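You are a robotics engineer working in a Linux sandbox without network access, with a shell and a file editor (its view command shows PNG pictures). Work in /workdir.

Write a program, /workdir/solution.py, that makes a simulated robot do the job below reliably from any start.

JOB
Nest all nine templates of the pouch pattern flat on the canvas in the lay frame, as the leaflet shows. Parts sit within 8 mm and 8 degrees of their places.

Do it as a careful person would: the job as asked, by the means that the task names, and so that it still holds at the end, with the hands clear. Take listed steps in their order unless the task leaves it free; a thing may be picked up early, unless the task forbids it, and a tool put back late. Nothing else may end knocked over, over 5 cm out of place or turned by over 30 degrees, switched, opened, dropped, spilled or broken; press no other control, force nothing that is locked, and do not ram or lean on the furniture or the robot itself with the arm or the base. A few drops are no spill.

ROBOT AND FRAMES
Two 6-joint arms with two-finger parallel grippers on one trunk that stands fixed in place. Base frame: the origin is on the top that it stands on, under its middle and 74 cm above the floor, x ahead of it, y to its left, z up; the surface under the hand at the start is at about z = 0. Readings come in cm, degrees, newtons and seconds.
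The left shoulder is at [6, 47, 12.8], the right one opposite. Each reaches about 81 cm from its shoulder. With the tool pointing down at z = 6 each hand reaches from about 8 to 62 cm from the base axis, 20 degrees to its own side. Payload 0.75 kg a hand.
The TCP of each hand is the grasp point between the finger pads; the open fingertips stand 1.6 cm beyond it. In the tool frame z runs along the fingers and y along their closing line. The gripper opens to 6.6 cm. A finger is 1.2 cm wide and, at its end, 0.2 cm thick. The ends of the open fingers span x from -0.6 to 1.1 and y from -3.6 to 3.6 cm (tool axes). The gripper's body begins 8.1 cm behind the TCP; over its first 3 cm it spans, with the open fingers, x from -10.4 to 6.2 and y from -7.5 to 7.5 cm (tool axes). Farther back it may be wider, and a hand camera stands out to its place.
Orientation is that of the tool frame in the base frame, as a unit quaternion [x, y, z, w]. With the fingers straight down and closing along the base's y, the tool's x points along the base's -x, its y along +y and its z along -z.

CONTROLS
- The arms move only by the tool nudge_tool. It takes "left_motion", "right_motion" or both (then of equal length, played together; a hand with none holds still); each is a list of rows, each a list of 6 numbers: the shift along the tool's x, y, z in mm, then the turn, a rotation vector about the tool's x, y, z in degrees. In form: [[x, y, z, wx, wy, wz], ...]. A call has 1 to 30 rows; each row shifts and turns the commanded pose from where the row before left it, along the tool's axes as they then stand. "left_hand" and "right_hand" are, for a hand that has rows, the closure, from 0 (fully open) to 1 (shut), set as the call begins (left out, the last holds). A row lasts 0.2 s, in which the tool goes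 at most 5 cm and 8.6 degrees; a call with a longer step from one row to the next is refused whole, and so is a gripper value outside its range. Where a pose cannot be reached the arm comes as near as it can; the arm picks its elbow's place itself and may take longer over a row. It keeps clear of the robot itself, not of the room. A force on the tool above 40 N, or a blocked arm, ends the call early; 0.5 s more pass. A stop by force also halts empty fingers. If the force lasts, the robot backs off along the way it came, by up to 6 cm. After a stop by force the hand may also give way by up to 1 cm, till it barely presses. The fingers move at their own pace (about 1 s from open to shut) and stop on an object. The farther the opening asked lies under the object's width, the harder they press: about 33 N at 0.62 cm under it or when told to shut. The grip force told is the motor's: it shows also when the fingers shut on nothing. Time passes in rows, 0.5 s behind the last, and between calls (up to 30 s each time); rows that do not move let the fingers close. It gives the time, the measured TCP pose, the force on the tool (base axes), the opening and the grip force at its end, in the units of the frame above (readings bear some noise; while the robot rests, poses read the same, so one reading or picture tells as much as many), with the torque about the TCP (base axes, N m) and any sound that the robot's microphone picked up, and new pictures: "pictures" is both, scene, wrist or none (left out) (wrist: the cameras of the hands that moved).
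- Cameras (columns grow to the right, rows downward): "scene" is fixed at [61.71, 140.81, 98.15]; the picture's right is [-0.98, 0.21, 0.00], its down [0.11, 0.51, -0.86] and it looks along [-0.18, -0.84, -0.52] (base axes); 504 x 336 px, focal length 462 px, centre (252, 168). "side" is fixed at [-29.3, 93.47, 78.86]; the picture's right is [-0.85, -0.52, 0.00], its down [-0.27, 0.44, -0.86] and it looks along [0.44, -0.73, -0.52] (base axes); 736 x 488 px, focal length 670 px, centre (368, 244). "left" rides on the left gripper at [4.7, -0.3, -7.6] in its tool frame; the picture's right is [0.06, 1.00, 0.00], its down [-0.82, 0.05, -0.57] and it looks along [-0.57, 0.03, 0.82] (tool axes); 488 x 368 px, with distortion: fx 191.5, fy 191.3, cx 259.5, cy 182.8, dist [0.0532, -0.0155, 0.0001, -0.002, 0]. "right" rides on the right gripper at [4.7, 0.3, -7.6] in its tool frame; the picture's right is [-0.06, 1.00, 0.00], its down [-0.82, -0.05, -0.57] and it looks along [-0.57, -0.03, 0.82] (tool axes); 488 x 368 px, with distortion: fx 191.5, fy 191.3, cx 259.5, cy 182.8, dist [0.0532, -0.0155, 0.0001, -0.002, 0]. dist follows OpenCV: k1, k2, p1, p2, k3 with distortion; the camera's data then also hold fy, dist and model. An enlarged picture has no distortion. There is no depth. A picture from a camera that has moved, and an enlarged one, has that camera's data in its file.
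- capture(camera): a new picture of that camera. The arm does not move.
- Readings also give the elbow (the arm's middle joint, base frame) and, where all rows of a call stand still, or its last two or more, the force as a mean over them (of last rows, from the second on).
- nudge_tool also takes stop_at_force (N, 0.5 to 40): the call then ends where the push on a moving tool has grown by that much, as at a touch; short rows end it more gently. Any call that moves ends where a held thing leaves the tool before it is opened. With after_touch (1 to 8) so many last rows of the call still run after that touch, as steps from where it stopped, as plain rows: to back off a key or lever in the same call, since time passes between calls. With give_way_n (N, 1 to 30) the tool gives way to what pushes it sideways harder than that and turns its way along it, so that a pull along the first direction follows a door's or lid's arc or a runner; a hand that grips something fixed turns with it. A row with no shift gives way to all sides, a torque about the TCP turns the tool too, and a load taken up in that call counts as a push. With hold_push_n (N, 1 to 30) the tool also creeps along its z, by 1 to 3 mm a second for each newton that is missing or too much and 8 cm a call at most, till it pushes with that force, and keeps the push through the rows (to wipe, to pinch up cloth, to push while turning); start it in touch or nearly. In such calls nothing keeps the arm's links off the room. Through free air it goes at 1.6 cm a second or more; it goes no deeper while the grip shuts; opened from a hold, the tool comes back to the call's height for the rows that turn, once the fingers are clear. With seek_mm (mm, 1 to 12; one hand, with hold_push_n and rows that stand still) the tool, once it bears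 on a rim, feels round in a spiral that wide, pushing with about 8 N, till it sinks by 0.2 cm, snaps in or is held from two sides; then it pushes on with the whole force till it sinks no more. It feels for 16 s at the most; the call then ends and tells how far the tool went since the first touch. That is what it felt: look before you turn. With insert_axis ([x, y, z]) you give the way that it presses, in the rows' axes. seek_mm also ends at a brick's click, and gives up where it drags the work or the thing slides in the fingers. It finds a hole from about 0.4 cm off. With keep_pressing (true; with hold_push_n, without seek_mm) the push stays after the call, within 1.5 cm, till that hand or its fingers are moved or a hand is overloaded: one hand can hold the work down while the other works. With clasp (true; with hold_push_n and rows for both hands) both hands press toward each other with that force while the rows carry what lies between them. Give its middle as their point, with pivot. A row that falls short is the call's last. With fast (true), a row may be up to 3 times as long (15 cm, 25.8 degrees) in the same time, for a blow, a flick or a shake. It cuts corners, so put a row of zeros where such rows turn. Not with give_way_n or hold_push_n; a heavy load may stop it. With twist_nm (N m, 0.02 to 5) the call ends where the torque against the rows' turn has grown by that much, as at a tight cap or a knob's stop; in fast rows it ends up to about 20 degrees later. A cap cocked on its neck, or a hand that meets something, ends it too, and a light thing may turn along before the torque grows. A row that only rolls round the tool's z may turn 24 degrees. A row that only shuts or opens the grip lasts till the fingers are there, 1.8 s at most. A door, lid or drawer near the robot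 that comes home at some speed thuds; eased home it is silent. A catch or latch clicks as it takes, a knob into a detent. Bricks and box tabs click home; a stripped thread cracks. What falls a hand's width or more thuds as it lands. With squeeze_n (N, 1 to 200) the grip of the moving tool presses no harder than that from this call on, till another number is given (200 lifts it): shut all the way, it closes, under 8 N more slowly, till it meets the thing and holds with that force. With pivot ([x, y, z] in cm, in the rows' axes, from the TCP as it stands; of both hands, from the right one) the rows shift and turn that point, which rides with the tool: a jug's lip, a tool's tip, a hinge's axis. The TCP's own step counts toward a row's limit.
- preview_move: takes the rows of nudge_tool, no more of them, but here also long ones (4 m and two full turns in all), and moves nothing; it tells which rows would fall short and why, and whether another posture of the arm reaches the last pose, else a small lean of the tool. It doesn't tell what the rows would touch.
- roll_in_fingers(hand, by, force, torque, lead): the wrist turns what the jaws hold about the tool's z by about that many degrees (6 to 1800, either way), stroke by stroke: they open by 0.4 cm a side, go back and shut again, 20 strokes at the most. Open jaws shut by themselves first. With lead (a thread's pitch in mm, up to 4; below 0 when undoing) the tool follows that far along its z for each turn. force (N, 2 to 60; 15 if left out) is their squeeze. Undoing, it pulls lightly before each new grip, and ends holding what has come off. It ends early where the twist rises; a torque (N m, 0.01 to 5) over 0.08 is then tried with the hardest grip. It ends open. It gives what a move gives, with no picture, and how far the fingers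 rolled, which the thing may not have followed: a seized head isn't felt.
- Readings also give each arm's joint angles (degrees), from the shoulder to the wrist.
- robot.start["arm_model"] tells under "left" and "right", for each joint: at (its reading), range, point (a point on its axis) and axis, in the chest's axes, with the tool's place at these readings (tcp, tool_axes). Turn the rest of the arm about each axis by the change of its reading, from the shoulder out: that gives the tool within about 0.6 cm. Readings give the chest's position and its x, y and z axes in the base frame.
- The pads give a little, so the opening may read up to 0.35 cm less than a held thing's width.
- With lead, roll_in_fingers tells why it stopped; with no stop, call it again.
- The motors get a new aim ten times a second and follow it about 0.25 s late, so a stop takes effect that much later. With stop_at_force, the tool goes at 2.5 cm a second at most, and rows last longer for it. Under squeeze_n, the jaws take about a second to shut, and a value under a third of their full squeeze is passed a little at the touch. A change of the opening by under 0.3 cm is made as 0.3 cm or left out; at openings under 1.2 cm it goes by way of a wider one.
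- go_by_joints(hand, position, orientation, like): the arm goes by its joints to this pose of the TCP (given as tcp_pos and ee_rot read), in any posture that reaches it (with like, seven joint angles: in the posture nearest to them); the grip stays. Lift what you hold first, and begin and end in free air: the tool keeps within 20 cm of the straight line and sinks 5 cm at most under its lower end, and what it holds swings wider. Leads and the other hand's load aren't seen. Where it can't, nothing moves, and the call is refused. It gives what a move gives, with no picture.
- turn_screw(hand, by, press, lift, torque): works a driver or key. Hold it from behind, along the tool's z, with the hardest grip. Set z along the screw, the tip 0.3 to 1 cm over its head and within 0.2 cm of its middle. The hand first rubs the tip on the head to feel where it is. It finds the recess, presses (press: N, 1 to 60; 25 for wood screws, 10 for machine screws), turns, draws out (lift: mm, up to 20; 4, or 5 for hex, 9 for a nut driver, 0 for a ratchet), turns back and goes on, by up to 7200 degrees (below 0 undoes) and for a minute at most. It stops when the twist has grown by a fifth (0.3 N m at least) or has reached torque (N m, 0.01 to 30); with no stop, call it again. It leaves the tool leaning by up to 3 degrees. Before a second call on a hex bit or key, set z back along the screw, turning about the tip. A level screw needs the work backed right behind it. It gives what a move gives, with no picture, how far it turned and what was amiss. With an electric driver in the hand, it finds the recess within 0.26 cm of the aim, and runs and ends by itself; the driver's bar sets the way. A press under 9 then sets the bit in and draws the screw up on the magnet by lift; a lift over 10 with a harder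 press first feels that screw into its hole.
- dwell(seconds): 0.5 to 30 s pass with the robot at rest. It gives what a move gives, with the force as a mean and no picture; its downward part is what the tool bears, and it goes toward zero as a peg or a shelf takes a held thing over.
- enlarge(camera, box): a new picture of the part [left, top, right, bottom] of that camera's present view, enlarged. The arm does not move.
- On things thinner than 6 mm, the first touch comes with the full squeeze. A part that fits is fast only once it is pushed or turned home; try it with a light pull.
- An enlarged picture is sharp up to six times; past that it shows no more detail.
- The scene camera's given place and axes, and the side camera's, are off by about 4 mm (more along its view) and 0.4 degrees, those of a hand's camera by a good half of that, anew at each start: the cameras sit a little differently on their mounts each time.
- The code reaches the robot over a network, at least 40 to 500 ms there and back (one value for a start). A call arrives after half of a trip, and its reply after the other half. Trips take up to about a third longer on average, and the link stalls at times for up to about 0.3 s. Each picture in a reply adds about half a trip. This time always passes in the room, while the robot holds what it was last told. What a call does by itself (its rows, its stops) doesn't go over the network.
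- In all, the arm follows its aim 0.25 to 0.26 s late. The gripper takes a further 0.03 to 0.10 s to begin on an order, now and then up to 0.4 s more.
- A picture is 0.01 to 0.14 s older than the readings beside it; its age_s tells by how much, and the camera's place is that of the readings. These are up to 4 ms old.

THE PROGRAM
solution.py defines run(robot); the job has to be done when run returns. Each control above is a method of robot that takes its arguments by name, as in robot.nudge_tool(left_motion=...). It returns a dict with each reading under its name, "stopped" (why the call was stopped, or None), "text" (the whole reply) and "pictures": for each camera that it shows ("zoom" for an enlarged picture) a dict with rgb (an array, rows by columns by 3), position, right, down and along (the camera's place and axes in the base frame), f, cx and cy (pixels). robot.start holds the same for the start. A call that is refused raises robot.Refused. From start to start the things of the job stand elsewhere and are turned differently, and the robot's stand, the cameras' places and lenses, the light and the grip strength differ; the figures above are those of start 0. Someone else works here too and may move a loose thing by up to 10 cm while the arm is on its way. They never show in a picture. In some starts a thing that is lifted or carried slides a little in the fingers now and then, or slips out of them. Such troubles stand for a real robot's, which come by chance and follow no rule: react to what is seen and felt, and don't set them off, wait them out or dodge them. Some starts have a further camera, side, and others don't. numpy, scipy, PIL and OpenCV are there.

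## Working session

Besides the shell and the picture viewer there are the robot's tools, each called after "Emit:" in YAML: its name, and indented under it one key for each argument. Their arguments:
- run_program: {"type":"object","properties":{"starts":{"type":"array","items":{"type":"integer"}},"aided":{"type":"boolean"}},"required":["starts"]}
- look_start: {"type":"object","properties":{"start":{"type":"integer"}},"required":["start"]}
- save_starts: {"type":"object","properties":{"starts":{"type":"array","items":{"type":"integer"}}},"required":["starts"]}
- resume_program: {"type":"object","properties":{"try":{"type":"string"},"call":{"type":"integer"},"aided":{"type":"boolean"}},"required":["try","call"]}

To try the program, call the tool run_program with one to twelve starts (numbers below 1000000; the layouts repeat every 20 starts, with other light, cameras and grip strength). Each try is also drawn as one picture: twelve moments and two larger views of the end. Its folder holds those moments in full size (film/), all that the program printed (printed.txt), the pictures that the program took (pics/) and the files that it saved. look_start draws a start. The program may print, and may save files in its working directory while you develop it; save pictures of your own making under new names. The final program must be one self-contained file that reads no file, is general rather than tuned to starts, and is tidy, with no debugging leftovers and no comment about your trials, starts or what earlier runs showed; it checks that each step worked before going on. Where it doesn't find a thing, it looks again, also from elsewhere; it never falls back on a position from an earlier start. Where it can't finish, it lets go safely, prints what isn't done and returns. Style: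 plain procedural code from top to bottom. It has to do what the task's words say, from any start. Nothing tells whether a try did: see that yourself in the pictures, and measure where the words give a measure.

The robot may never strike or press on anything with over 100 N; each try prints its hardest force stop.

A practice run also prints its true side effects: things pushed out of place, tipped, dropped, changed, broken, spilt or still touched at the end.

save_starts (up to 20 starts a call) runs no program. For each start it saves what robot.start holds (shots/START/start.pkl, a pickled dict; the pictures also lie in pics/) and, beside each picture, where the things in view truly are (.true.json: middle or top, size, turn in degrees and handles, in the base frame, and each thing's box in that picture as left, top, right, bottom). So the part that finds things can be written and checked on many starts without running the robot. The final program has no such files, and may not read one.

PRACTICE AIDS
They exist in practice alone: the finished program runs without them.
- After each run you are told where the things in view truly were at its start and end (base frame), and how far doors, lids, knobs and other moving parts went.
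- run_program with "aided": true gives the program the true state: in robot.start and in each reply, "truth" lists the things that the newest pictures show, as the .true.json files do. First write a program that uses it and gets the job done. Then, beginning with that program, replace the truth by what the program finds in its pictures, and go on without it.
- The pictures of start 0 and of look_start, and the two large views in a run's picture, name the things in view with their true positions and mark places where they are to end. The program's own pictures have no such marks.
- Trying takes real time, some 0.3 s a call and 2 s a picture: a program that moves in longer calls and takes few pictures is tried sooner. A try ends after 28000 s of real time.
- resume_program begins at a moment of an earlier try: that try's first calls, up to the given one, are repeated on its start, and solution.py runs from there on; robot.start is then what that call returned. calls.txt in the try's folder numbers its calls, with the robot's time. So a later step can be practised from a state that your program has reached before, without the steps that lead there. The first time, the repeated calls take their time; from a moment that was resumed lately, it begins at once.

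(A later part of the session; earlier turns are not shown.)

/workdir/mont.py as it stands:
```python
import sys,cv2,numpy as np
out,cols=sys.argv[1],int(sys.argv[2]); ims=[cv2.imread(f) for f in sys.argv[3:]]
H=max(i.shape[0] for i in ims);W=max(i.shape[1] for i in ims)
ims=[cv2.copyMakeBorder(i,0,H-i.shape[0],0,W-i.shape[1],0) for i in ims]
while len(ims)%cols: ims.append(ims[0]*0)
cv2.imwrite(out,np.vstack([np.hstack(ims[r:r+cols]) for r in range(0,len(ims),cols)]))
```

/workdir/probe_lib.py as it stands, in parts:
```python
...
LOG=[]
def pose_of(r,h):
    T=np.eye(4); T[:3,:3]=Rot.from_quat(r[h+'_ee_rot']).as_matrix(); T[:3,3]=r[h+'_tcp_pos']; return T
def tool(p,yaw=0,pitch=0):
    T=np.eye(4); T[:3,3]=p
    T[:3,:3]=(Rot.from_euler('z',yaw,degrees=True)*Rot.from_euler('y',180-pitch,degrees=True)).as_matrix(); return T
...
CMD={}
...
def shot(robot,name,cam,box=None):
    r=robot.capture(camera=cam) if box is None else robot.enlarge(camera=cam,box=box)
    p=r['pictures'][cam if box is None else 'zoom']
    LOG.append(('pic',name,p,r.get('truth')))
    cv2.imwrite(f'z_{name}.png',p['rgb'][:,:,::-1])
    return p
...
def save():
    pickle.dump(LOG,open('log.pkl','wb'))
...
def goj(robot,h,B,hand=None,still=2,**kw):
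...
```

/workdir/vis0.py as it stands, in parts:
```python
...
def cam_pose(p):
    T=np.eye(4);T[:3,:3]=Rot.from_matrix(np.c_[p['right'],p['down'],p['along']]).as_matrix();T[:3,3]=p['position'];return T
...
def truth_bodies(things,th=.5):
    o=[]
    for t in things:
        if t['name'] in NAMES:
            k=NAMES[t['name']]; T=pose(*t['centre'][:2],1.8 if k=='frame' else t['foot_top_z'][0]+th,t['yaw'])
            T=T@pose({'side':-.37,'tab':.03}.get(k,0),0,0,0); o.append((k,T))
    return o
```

View /workdir/tmp/m.png

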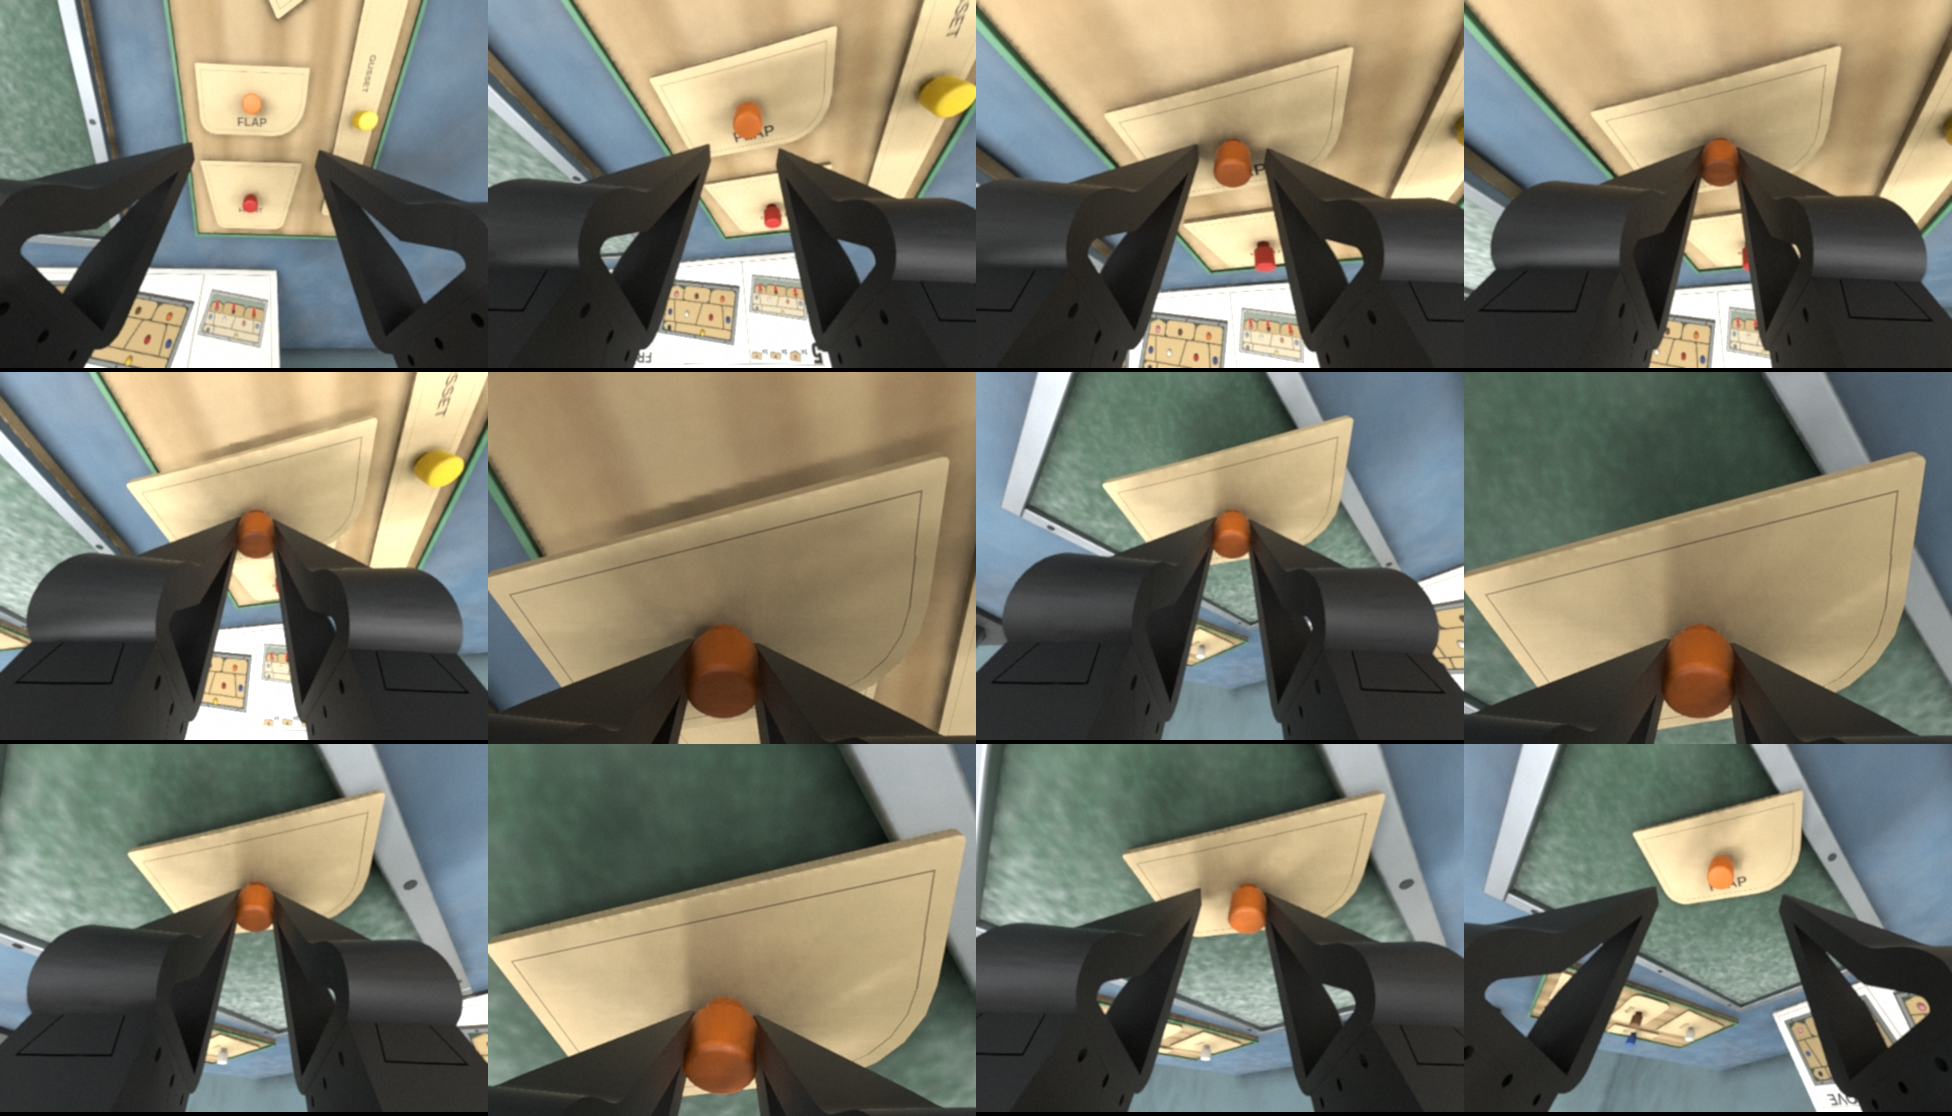

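View /workdir/tmp/s.png

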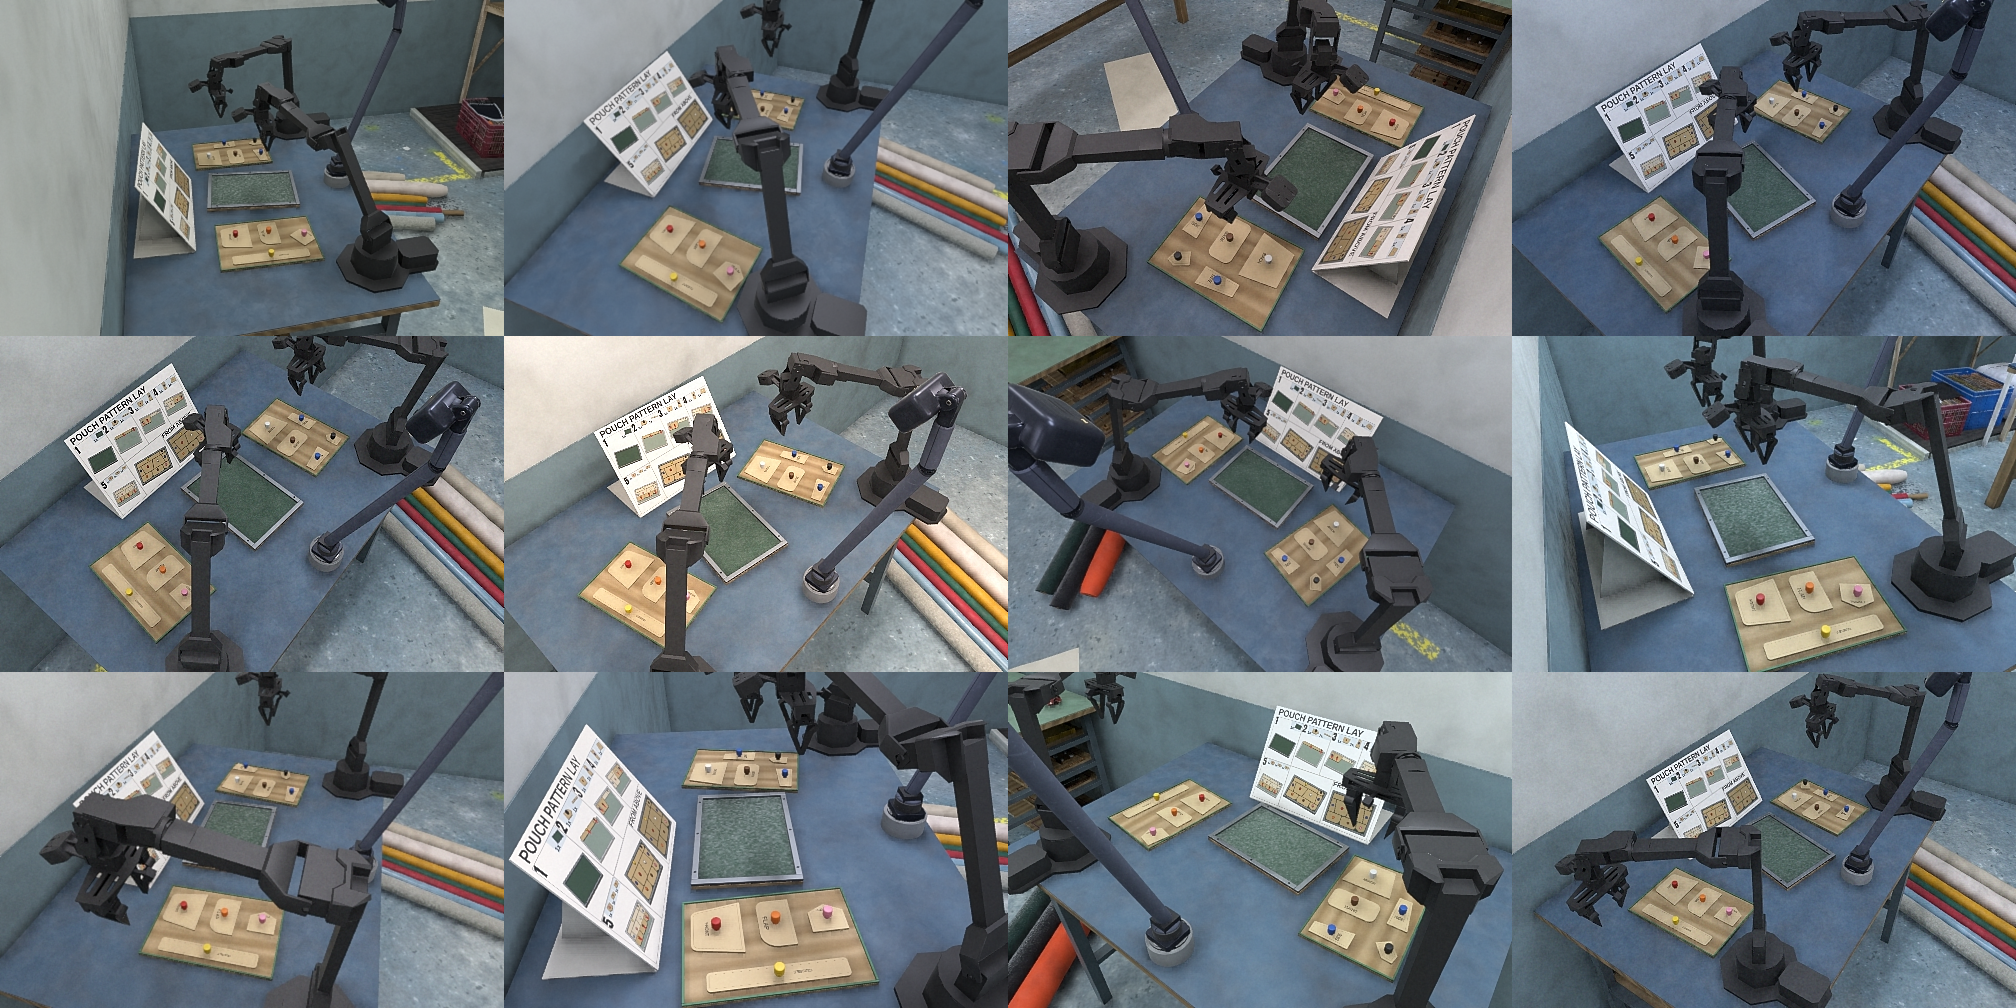

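```bash
cd /workdir; ls runs/00[345]_start0 | head -120; python - <<'E'
import json
for i in range(20):
    t=json.load(open(f'shots/{i}/pics/000_scene.true.json'))
    th=t['things'] if isinstance(t,dict) else t
    if i==0: print(t.keys() if isinstance(t,dict) else '', th[:3])
    print(i,[(x['name'],x.get('centre'),x.get('yaw')) for x in th if 'frame' in x['name'] or 'leaf' in x['name']])
E
```

```text
runs/003_start0:
calls.txt
film
film.png
pics
printed.txt
solution.py
z_l1.png
z_l2.png
z_l3.png
z_leaf.png
z_leaf_a.png
z_leaf_b.png
z_leaf_c.png
z_leaf_d.png
z_r1.png

runs/004_start0:
calls.txt
film
film.png
log.pkl
pics
printed.txt
solution.py
z_a.png
z_a1.png
z_b.png
z_b1.png
z_c.png
z_c1.png
z_d.png
z_d1.png
z_e.png

runs/005_start0:
calls.txt
film
film.png
log.pkl
pics
printed.txt
solution.py
z_body.png
z_body_f.png
z_face.png
z_face_f.png
z_flap.png
z_flap_f.png
z_fr0.png
z_fr0_f.png
z_fr0_s.png
z_fr1.png
z_fr1_f.png
z_fr1_s.png
z_fr2.png
z_fr2_f.png
z_fr2_s.png
z_fr3.png
z_fr3_f.png
z_fr3_s.png
z_gus1.png
z_gus1_f.png
z_gus2.png
z_gus2_f.png
z_leaf0.png
z_leaf1.png
z_leaf20.png
z_leaf21.png
z_leaf22.png
z_leaf23.png
z_pocket.png
z_pocket_f.png
z_side1.png
z_side1_f.png
z_side2.png
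z_side2_f.png
z_side_c.png
z_sole.png
z_sole_f.png
z_tab.png
z_tab_f.png
dict_keys(['time_s', 'things']) [{'name': 'lay frame', 'centre': [33.5, -0.1, 1.0], 'size': [33.0, 23.0, 1.9], 'yaw': -8.0, 'tilt': 0, 'foot_top_z': [0.0, 1.9], 'box': [207, 170, 300, 211]}, {'name': 'gusset template', 'centre': [35.1, 37.3, 2.1], 'size': [24.0, 3.6, 2.7], 'yaw': -3.0, 'tilt': 0, 'foot_top_z': [0.7, 3.4], 'box': [232, 248, 310, 266]}, {'name': 'tab template', 'centre': [24.8, -35.9, 2.1], 'size': [5.5, 3.6, 2.7], 'yaw': -1.0, 'tilt': 0, 'foot_top_z': [0.7, 3.4], 'box': [249, 138, 262, 146]}]
0 [('lay frame', [33.5, -0.1, 1.0], -8.0), ('pouch leaflet', [66.0, 7.8, 13.3], -93.0)]
1 [('lay frame', [28.2, 4.4, 1.0], -169.0), ('pouch leaflet', [62.2, 7.1, 13.3], -91.0)]
2 [('lay frame', [38.0, 7.7, 1.0], -91.0), ('pouch leaflet', [61.3, 4.3, 13.3], -90.0)]
3 [('lay frame', [28.2, 9.5, 1.0], 165.0), ('pouch leaflet', [61.4, 10.7, 13.3], -89.0)]
4 [('lay frame', [32.9, -1.0, 1.0], 175.0), ('pouch leaflet', [66.2, 7.4, 13.3], -91.0)]
5 [('lay frame', [34.3, 3.2, 1.0], 170.0), ('pouch leaflet', [66.5, -3.6, 13.3], -93.0)]
6 [('lay frame', [35.2, 7.3, 1.0], -89.0), ('pouch leaflet', [61.5, 3.2, 13.3], -91.0)]
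7 [('lay frame', [35.0, 7.1, 1.0], 86.0), ('pouch leaflet', [67.0, 6.6, 13.3], -89.0)]
8 [('lay frame', [39.7, -5.5, 1.0], -86.0)]
9 [('lay frame', [38.3, 1.2, 1.0], 89.0), ('pouch leaflet', [64.3, 15.4, 13.3], -90.0)]
10 [('lay frame', [42.3, 1.7, 1.0], -95.0)]
11 [('lay frame', [28.0, 3.9, 1.0], -14.0)]
12 [('lay frame', [29.2, 6.9, 1.0], 111.0), ('pouch leaflet', [61.1, 3.6, 13.3], -88.0)]
13 [('lay frame', [35.5, 1.9, 1.0], 38.0), ('pouch leaflet', [67.7, 5.1, 13.3], -90.0)]
14 [('lay frame', [32.3, -2.2, 1.0], -174.0), ('pouch leaflet', [65.3, -4.2, 13.3], -90.0)]
15 [('lay frame', [35.3, -3.6, 1.0], -105.0), ('pouch leaflet', [66.0, -5.6, 13.3], -88.0)]
16 [('lay frame', [28.5, 6.8, 1.0], 150.0), ('pouch leaflet', [60.6, 8.4, 13.3], -90.0)]
17 [('lay frame', [37.7, 7.2, 1.0], -87.0), ('pouch leaflet', [61.8, 6.3, 13.3], -90.0)]
18 [('lay frame', [33.8, 3.6, 1.0], -147.0), ('pouch leaflet', [67.8, 3.5, 13.3], -90.0)]
19 [('lay frame', [26.2, 8.5, 1.0], 10.0), ('pouch leaflet', [60.8, 4.7, 13.3], -92.0)]
```

View /workdir/start0/pics/000_side.png

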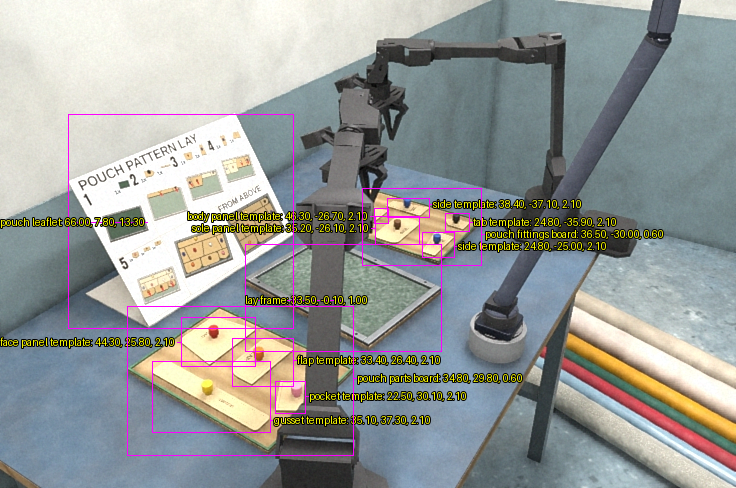

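```bash
cd /workdir; python mont.py tmp/m.png 4 runs/005_start0/z_{leaf0,leaf1,leaf20,leaf21,leaf22,leaf23,fr0,fr1,fr2,fr3,fr0_s,fr1_s,fr2_s,fr3_s,fr0_f,fr2_f}.png
```

```text
(no output)
```

View /workdir/tmp/m.png

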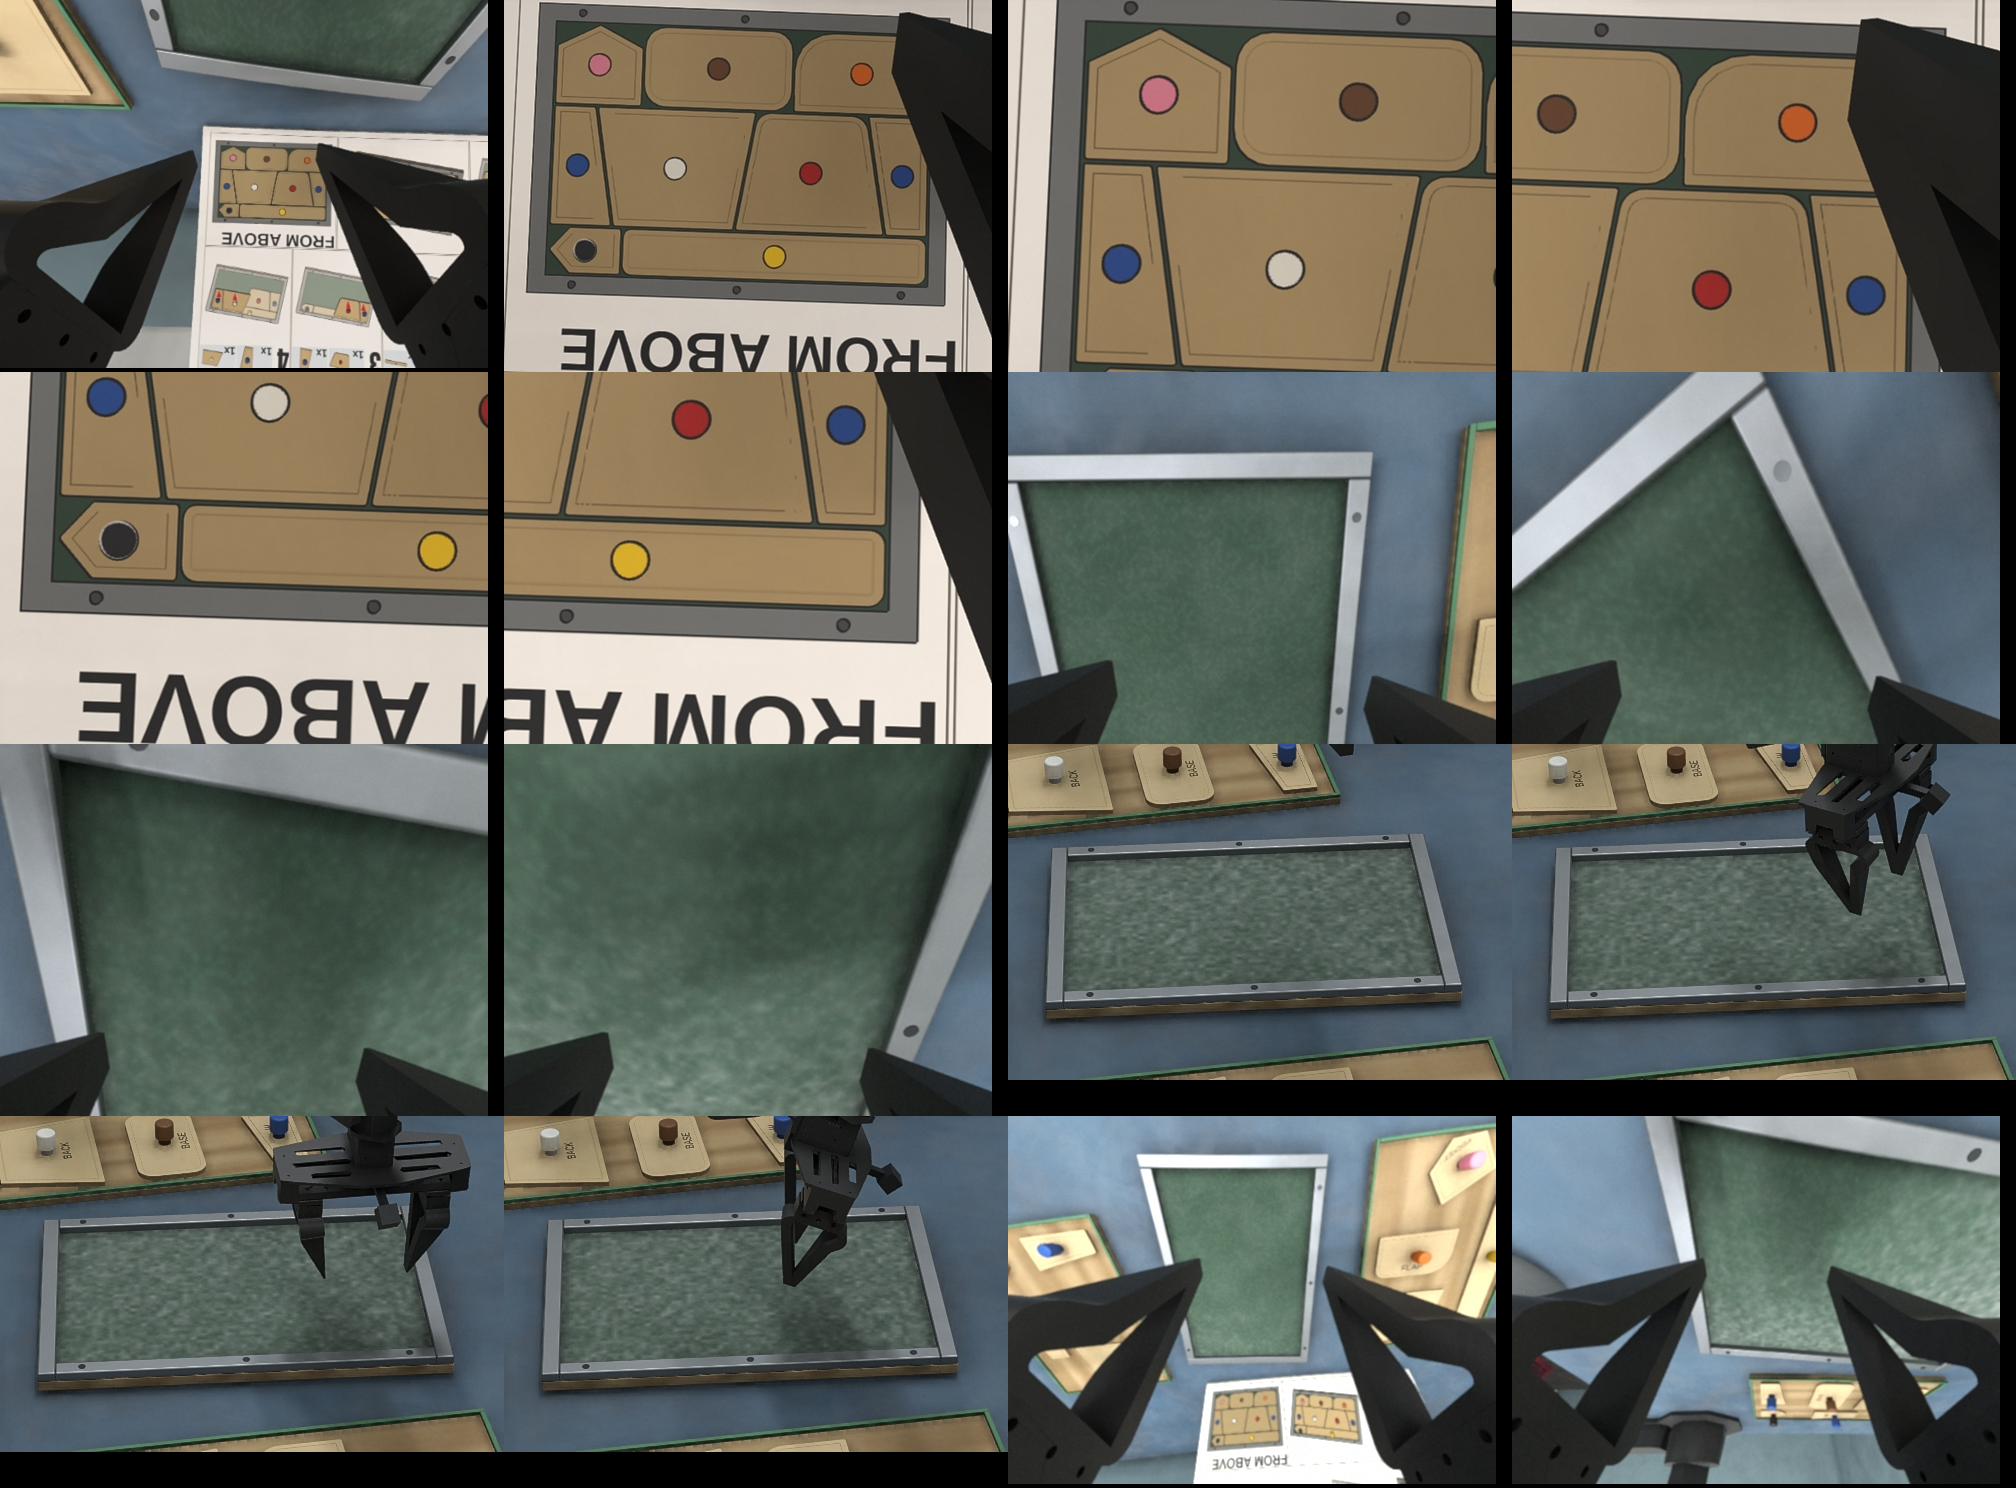

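```bash
cd /workdir; cat > lay.py <<'E'
import json,glob,pickle,numpy as np
from probe_lib import *
from vis0 import *
L={}
for i in range(20):
    d={}
    for f in glob.glob(f'shots/{i}/pics/*.true.json'):
        for t in json.load(open(f))['things']: d[(t['name'],tuple(t['centre']))]=t
    L[i]=list(d.values())
if __name__=='__main__':
    from collections import defaultdict
    S=defaultdict(set);XY=defaultdict(list)
    for i in L:
        s=pickle.load(open(f'shots/{i}/start.pkl','rb'))
        for t in L[i]: S[t['name']].add(tuple(t['size'])); XY[t['name']].append(t['centre'][:2]+[t['yaw']])
        p=s['pictures']['left']; M=np.linalg.inv(pose_of(s,'left'))@cam_pose(p)
        print(i,len(truth_bodies(L[i])),np.round(M[:3,3],2),np.round(M[:3,2],3),p['f'],p['cx'],p['cy'],p['rgb'].shape,s['left_tcp_pos'],s['right_tcp_pos'],list(s['pictures']))
    for k in S: print(k,S[k],np.min(XY[k],0),np.max(XY[k],0))
    print(s.keys()); print(p.keys())
E
python lay.py
```

```text
0 10 [ 4.7  -0.27 -7.6 ] [-0.572  0.035  0.819] 191.5 259.5 182.8 (368, 488, 3) [28.72, 1.36, 21.03] [40.95, -29.23, 21.27] ['scene', 'right', 'left', 'side']
1 10 [ 4.73 -0.32 -7.58] [-0.574  0.036  0.818] 191.5 259.5 182.8 (368, 488, 3) [34.45, 7.26, 21.08] [32.03, -26.91, 27.46] ['scene', 'right', 'left', 'side']
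2 10 [ 4.71 -0.3  -7.6 ] [-0.573  0.033  0.819] 191.5 259.5 182.8 (368, 488, 3) [33.5, 11.2, 23.46] [35.42, -22.06, 21.23] ['scene', 'right', 'left', 'side']
3 10 [ 4.68 -0.26 -7.61] [-0.573  0.033  0.819] 191.5 259.5 182.8 (368, 488, 3) [33.24, 11.74, 21.2] [30.78, -17.24, 23.87] ['scene', 'right', 'left', 'side']
4 10 [ 4.72 -0.23 -7.59] [-0.574  0.035  0.818] 191.5 259.5 182.8 (368, 488, 3) [34.94, 4.58, 21.1] [32.12, -31.09, 27.05] ['scene', 'right', 'left', 'side']
5 10 [ 4.79 -0.29 -7.57] [-0.574  0.034  0.818] 191.5 259.5 182.8 (368, 488, 3) [34.59, 6.73, 23.9] [29.17, -20.07, 30.79] ['scene', 'right', 'left', 'side']
6 10 [ 4.73 -0.28 -7.63] [-0.574  0.036  0.818] 191.5 259.5 182.8 (368, 488, 3) [32.99, 12.76, 25.37] [35.82, -21.36, 21.18] ['scene', 'right', 'left', 'side']
7 10 [ 4.69 -0.34 -7.57] [-0.575  0.034  0.817] 191.5 259.5 182.8 (368, 488, 3) [33.84, 9.79, 21.13] [35.68, -21.58, 21.3] ['scene', 'right', 'left', 'side']
8 10 [ 4.66 -0.3  -7.64] [-0.572  0.035  0.819] 191.5 259.5 182.8 (368, 488, 3) [39.6, 47.16, 28.17] [35.5, -35.02, 28.82] ['scene', 'right', 'left', 'side']
9 10 [ 4.7  -0.22 -7.62] [-0.573  0.033  0.819] 191.5 259.5 182.8 (368, 488, 3) [28.35, 5.27, 26.44] [35.04, -22.51, 21.33] ['scene', 'right', 'left', 'side']
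10 10 [ 4.68 -0.27 -7.58] [-0.572  0.032  0.819] 191.5 259.5 182.8 (368, 488, 3) [37.89, 64.48, 24.19] [35.59, -26.56, 24.4] ['scene', 'right', 'left', 'side']
11 10 [ 4.67 -0.24 -7.61] [-0.574  0.034  0.818] 191.5 259.5 182.8 (368, 488, 3) [37.16, 65.48, 20.59] [27.68, -22.04, 30.84] ['scene', 'right', 'left', 'side']
12 10 [ 4.75 -0.28 -7.59] [-0.574  0.034  0.818] 191.5 259.5 182.8 (368, 488, 3) [33.94, 9.82, 25.58] [34.87, -22.95, 24.19] ['scene', 'right', 'left', 'side']
13 10 [ 4.71 -0.28 -7.59] [-0.575  0.035  0.818] 191.5 259.5 182.8 (368, 488, 3) [28.76, 0.99, 21.11] [31.38, -27.68, 28.12] ['scene', 'right', 'left', 'side']
14 10 [ 4.71 -0.25 -7.59] [-0.574  0.036  0.818] 191.5 259.5 182.8 (368, 488, 3) [35.14, 2.48, 21.33] [41.07, -36.22, 24.05] ['scene', 'right', 'left', 'side']
15 10 [ 4.7  -0.31 -7.59] [-0.574  0.033  0.818] 191.5 259.5 182.8 (368, 488, 3) [35.02, 4.05, 20.95] [30.35, -33.38, 28.79] ['scene', 'right', 'left', 'side']
16 10 [ 4.82 -0.3  -7.52] [-0.575  0.034  0.818] 191.5 259.5 182.8 (368, 488, 3) [34.69, 6.05, 21.11] [30.44, -17.97, 24.29] ['scene', 'right', 'left', 'side']
17 10 [ 4.72 -0.33 -7.61] [-0.575  0.035  0.818] 191.5 259.5 182.8 (368, 488, 3) [34.27, 8.15, 23.65] [36.15, -27.06, 24.12] ['scene', 'right', 'left', 'side']
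18 10 [ 4.68 -0.28 -7.58] [-0.574  0.035  0.818] 191.5 259.5 182.8 (368, 488, 3) [34.33, 7.59, 21.15] [39.36, -33.83, 21.34] ['scene', 'right', 'left', 'side']
19 10 [ 4.68 -0.33 -7.62] [-0.575  0.036  0.818] 191.5 259.5 182.8 (368, 488, 3) [33.57, 10.68, 21.11] [30.49, -17.84, 26.87] ['scene', 'right', 'left', 'side']
lay frame {(33.0, 23.0, 1.9)} [  26.2   -5.5 -174. ] [ 42.3   9.5 175. ]
gusset template {(24.0, 3.6, 2.7)} [32.1 37.2 -9. ] [41.7 50.7 15. ]
tab template {(5.5, 3.6, 2.7)} [  17.   -45.3 -179. ] [ 39.6 -29.9 170. ]
side template {(4.7, 9.4, 2.7)} [  16.9  -46.1 -103. ] [ 48.1 -18.2 177. ]
face panel template {(11.7, 9.4, 2.7)} [41.4 25.8 78. ] [ 53.8  40.5 105. ]
body panel template {(12.5, 9.4, 2.7)} [  37.5  -35.3 -103. ] [ 53.9 -21.  -74. ]
flap template {(10.8, 6.4, 2.7)} [30.7 26.2 78. ] [ 43.2  41.6 105. ]
sole panel template {(11.8, 6.4, 2.7)} [  26.8  -34.4 -103. ] [ 43.  -21.4 -74. ]
pocket template {(6.8, 6.4, 2.7)} [ 20.6  25.  -90. ] [ 33.6  46.  174. ]
pouch fittings board {(22.0, 32.0, 1.1)} [  27.3  -38.3 -103. ] [ 43.9 -25.2 -74. ]
pouch parts board {(22.0, 32.0, 1.1)} [  32.4   29.8 -102. ] [ 43.5  44.7 -75. ]
pouch leaflet {(42.0, 19.3, 26.5)} [ 60.6  -5.6 -93. ] [ 67.8  15.4 -88. ]
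dict_keys(['stopped', 'text', 't', 'left_tcp_pos', 'left_ee_rot', 'left_contact_force', 'left_ft_torque', 'left_opening', 'left_finger_force', 'left_joint angles', 'left_elbow', 'right_tcp_pos', 'right_ee_rot', 'right_contact_force', 'right_ft_torque', 'right_opening', 'right_finger_force', 'right_joint angles', 'right_elbow', 'chest position', 'chest axes', 'pictures', 'arm_model'])
dict_keys(['position', 'right', 'down', 'along', 'f', 'cx', 'cy', 'fy', 'dist', 'model', 'age_s', 'rgb'])
```

```bash
cd /workdir; cat > exp2.py <<'E'
def run(robot):
    s=robot.start
    for h in ('left','right'): CMD[h]=pose_of(s,h)
    LOG.append(('start',s))
    for h,sg in (('left',1),('right',-1)):
        goj(robot,h,tool([37,(44 if sg>0 else 37)*sg,30],-90*sg,-5))
    shot(robot,'scene','scene')
    for h,sg in (('left',1),('right',-1)):
        y=44 if sg>0 else 37
        shot(robot,h+'_b0',h,[110,0,410,228]); shot(robot,h+'_fing',h,[170,90,340,219])
        goj(robot,h,tool([37,(y-16)*sg,30],-90*sg,-5)); shot(robot,h+'_b1',h,[110,0,410,228])
        goj(robot,h,tool([33,2+10*sg,25],-90*sg,12)); shot(robot,h+'_fr',h,[60,0,460,304]); shot(robot,h+'_frf',h)
        if sg<0:
            goj(robot,h,tool([42,-4,22],0,20)); shot(robot,'leaf',h,[110,0,410,228])
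        goj(robot,h,tool([37,y*sg,30],-90*sg,-5))
    save()
E
cat probe_lib.py exp2.py > solution.py
```

```text
(no output)
```

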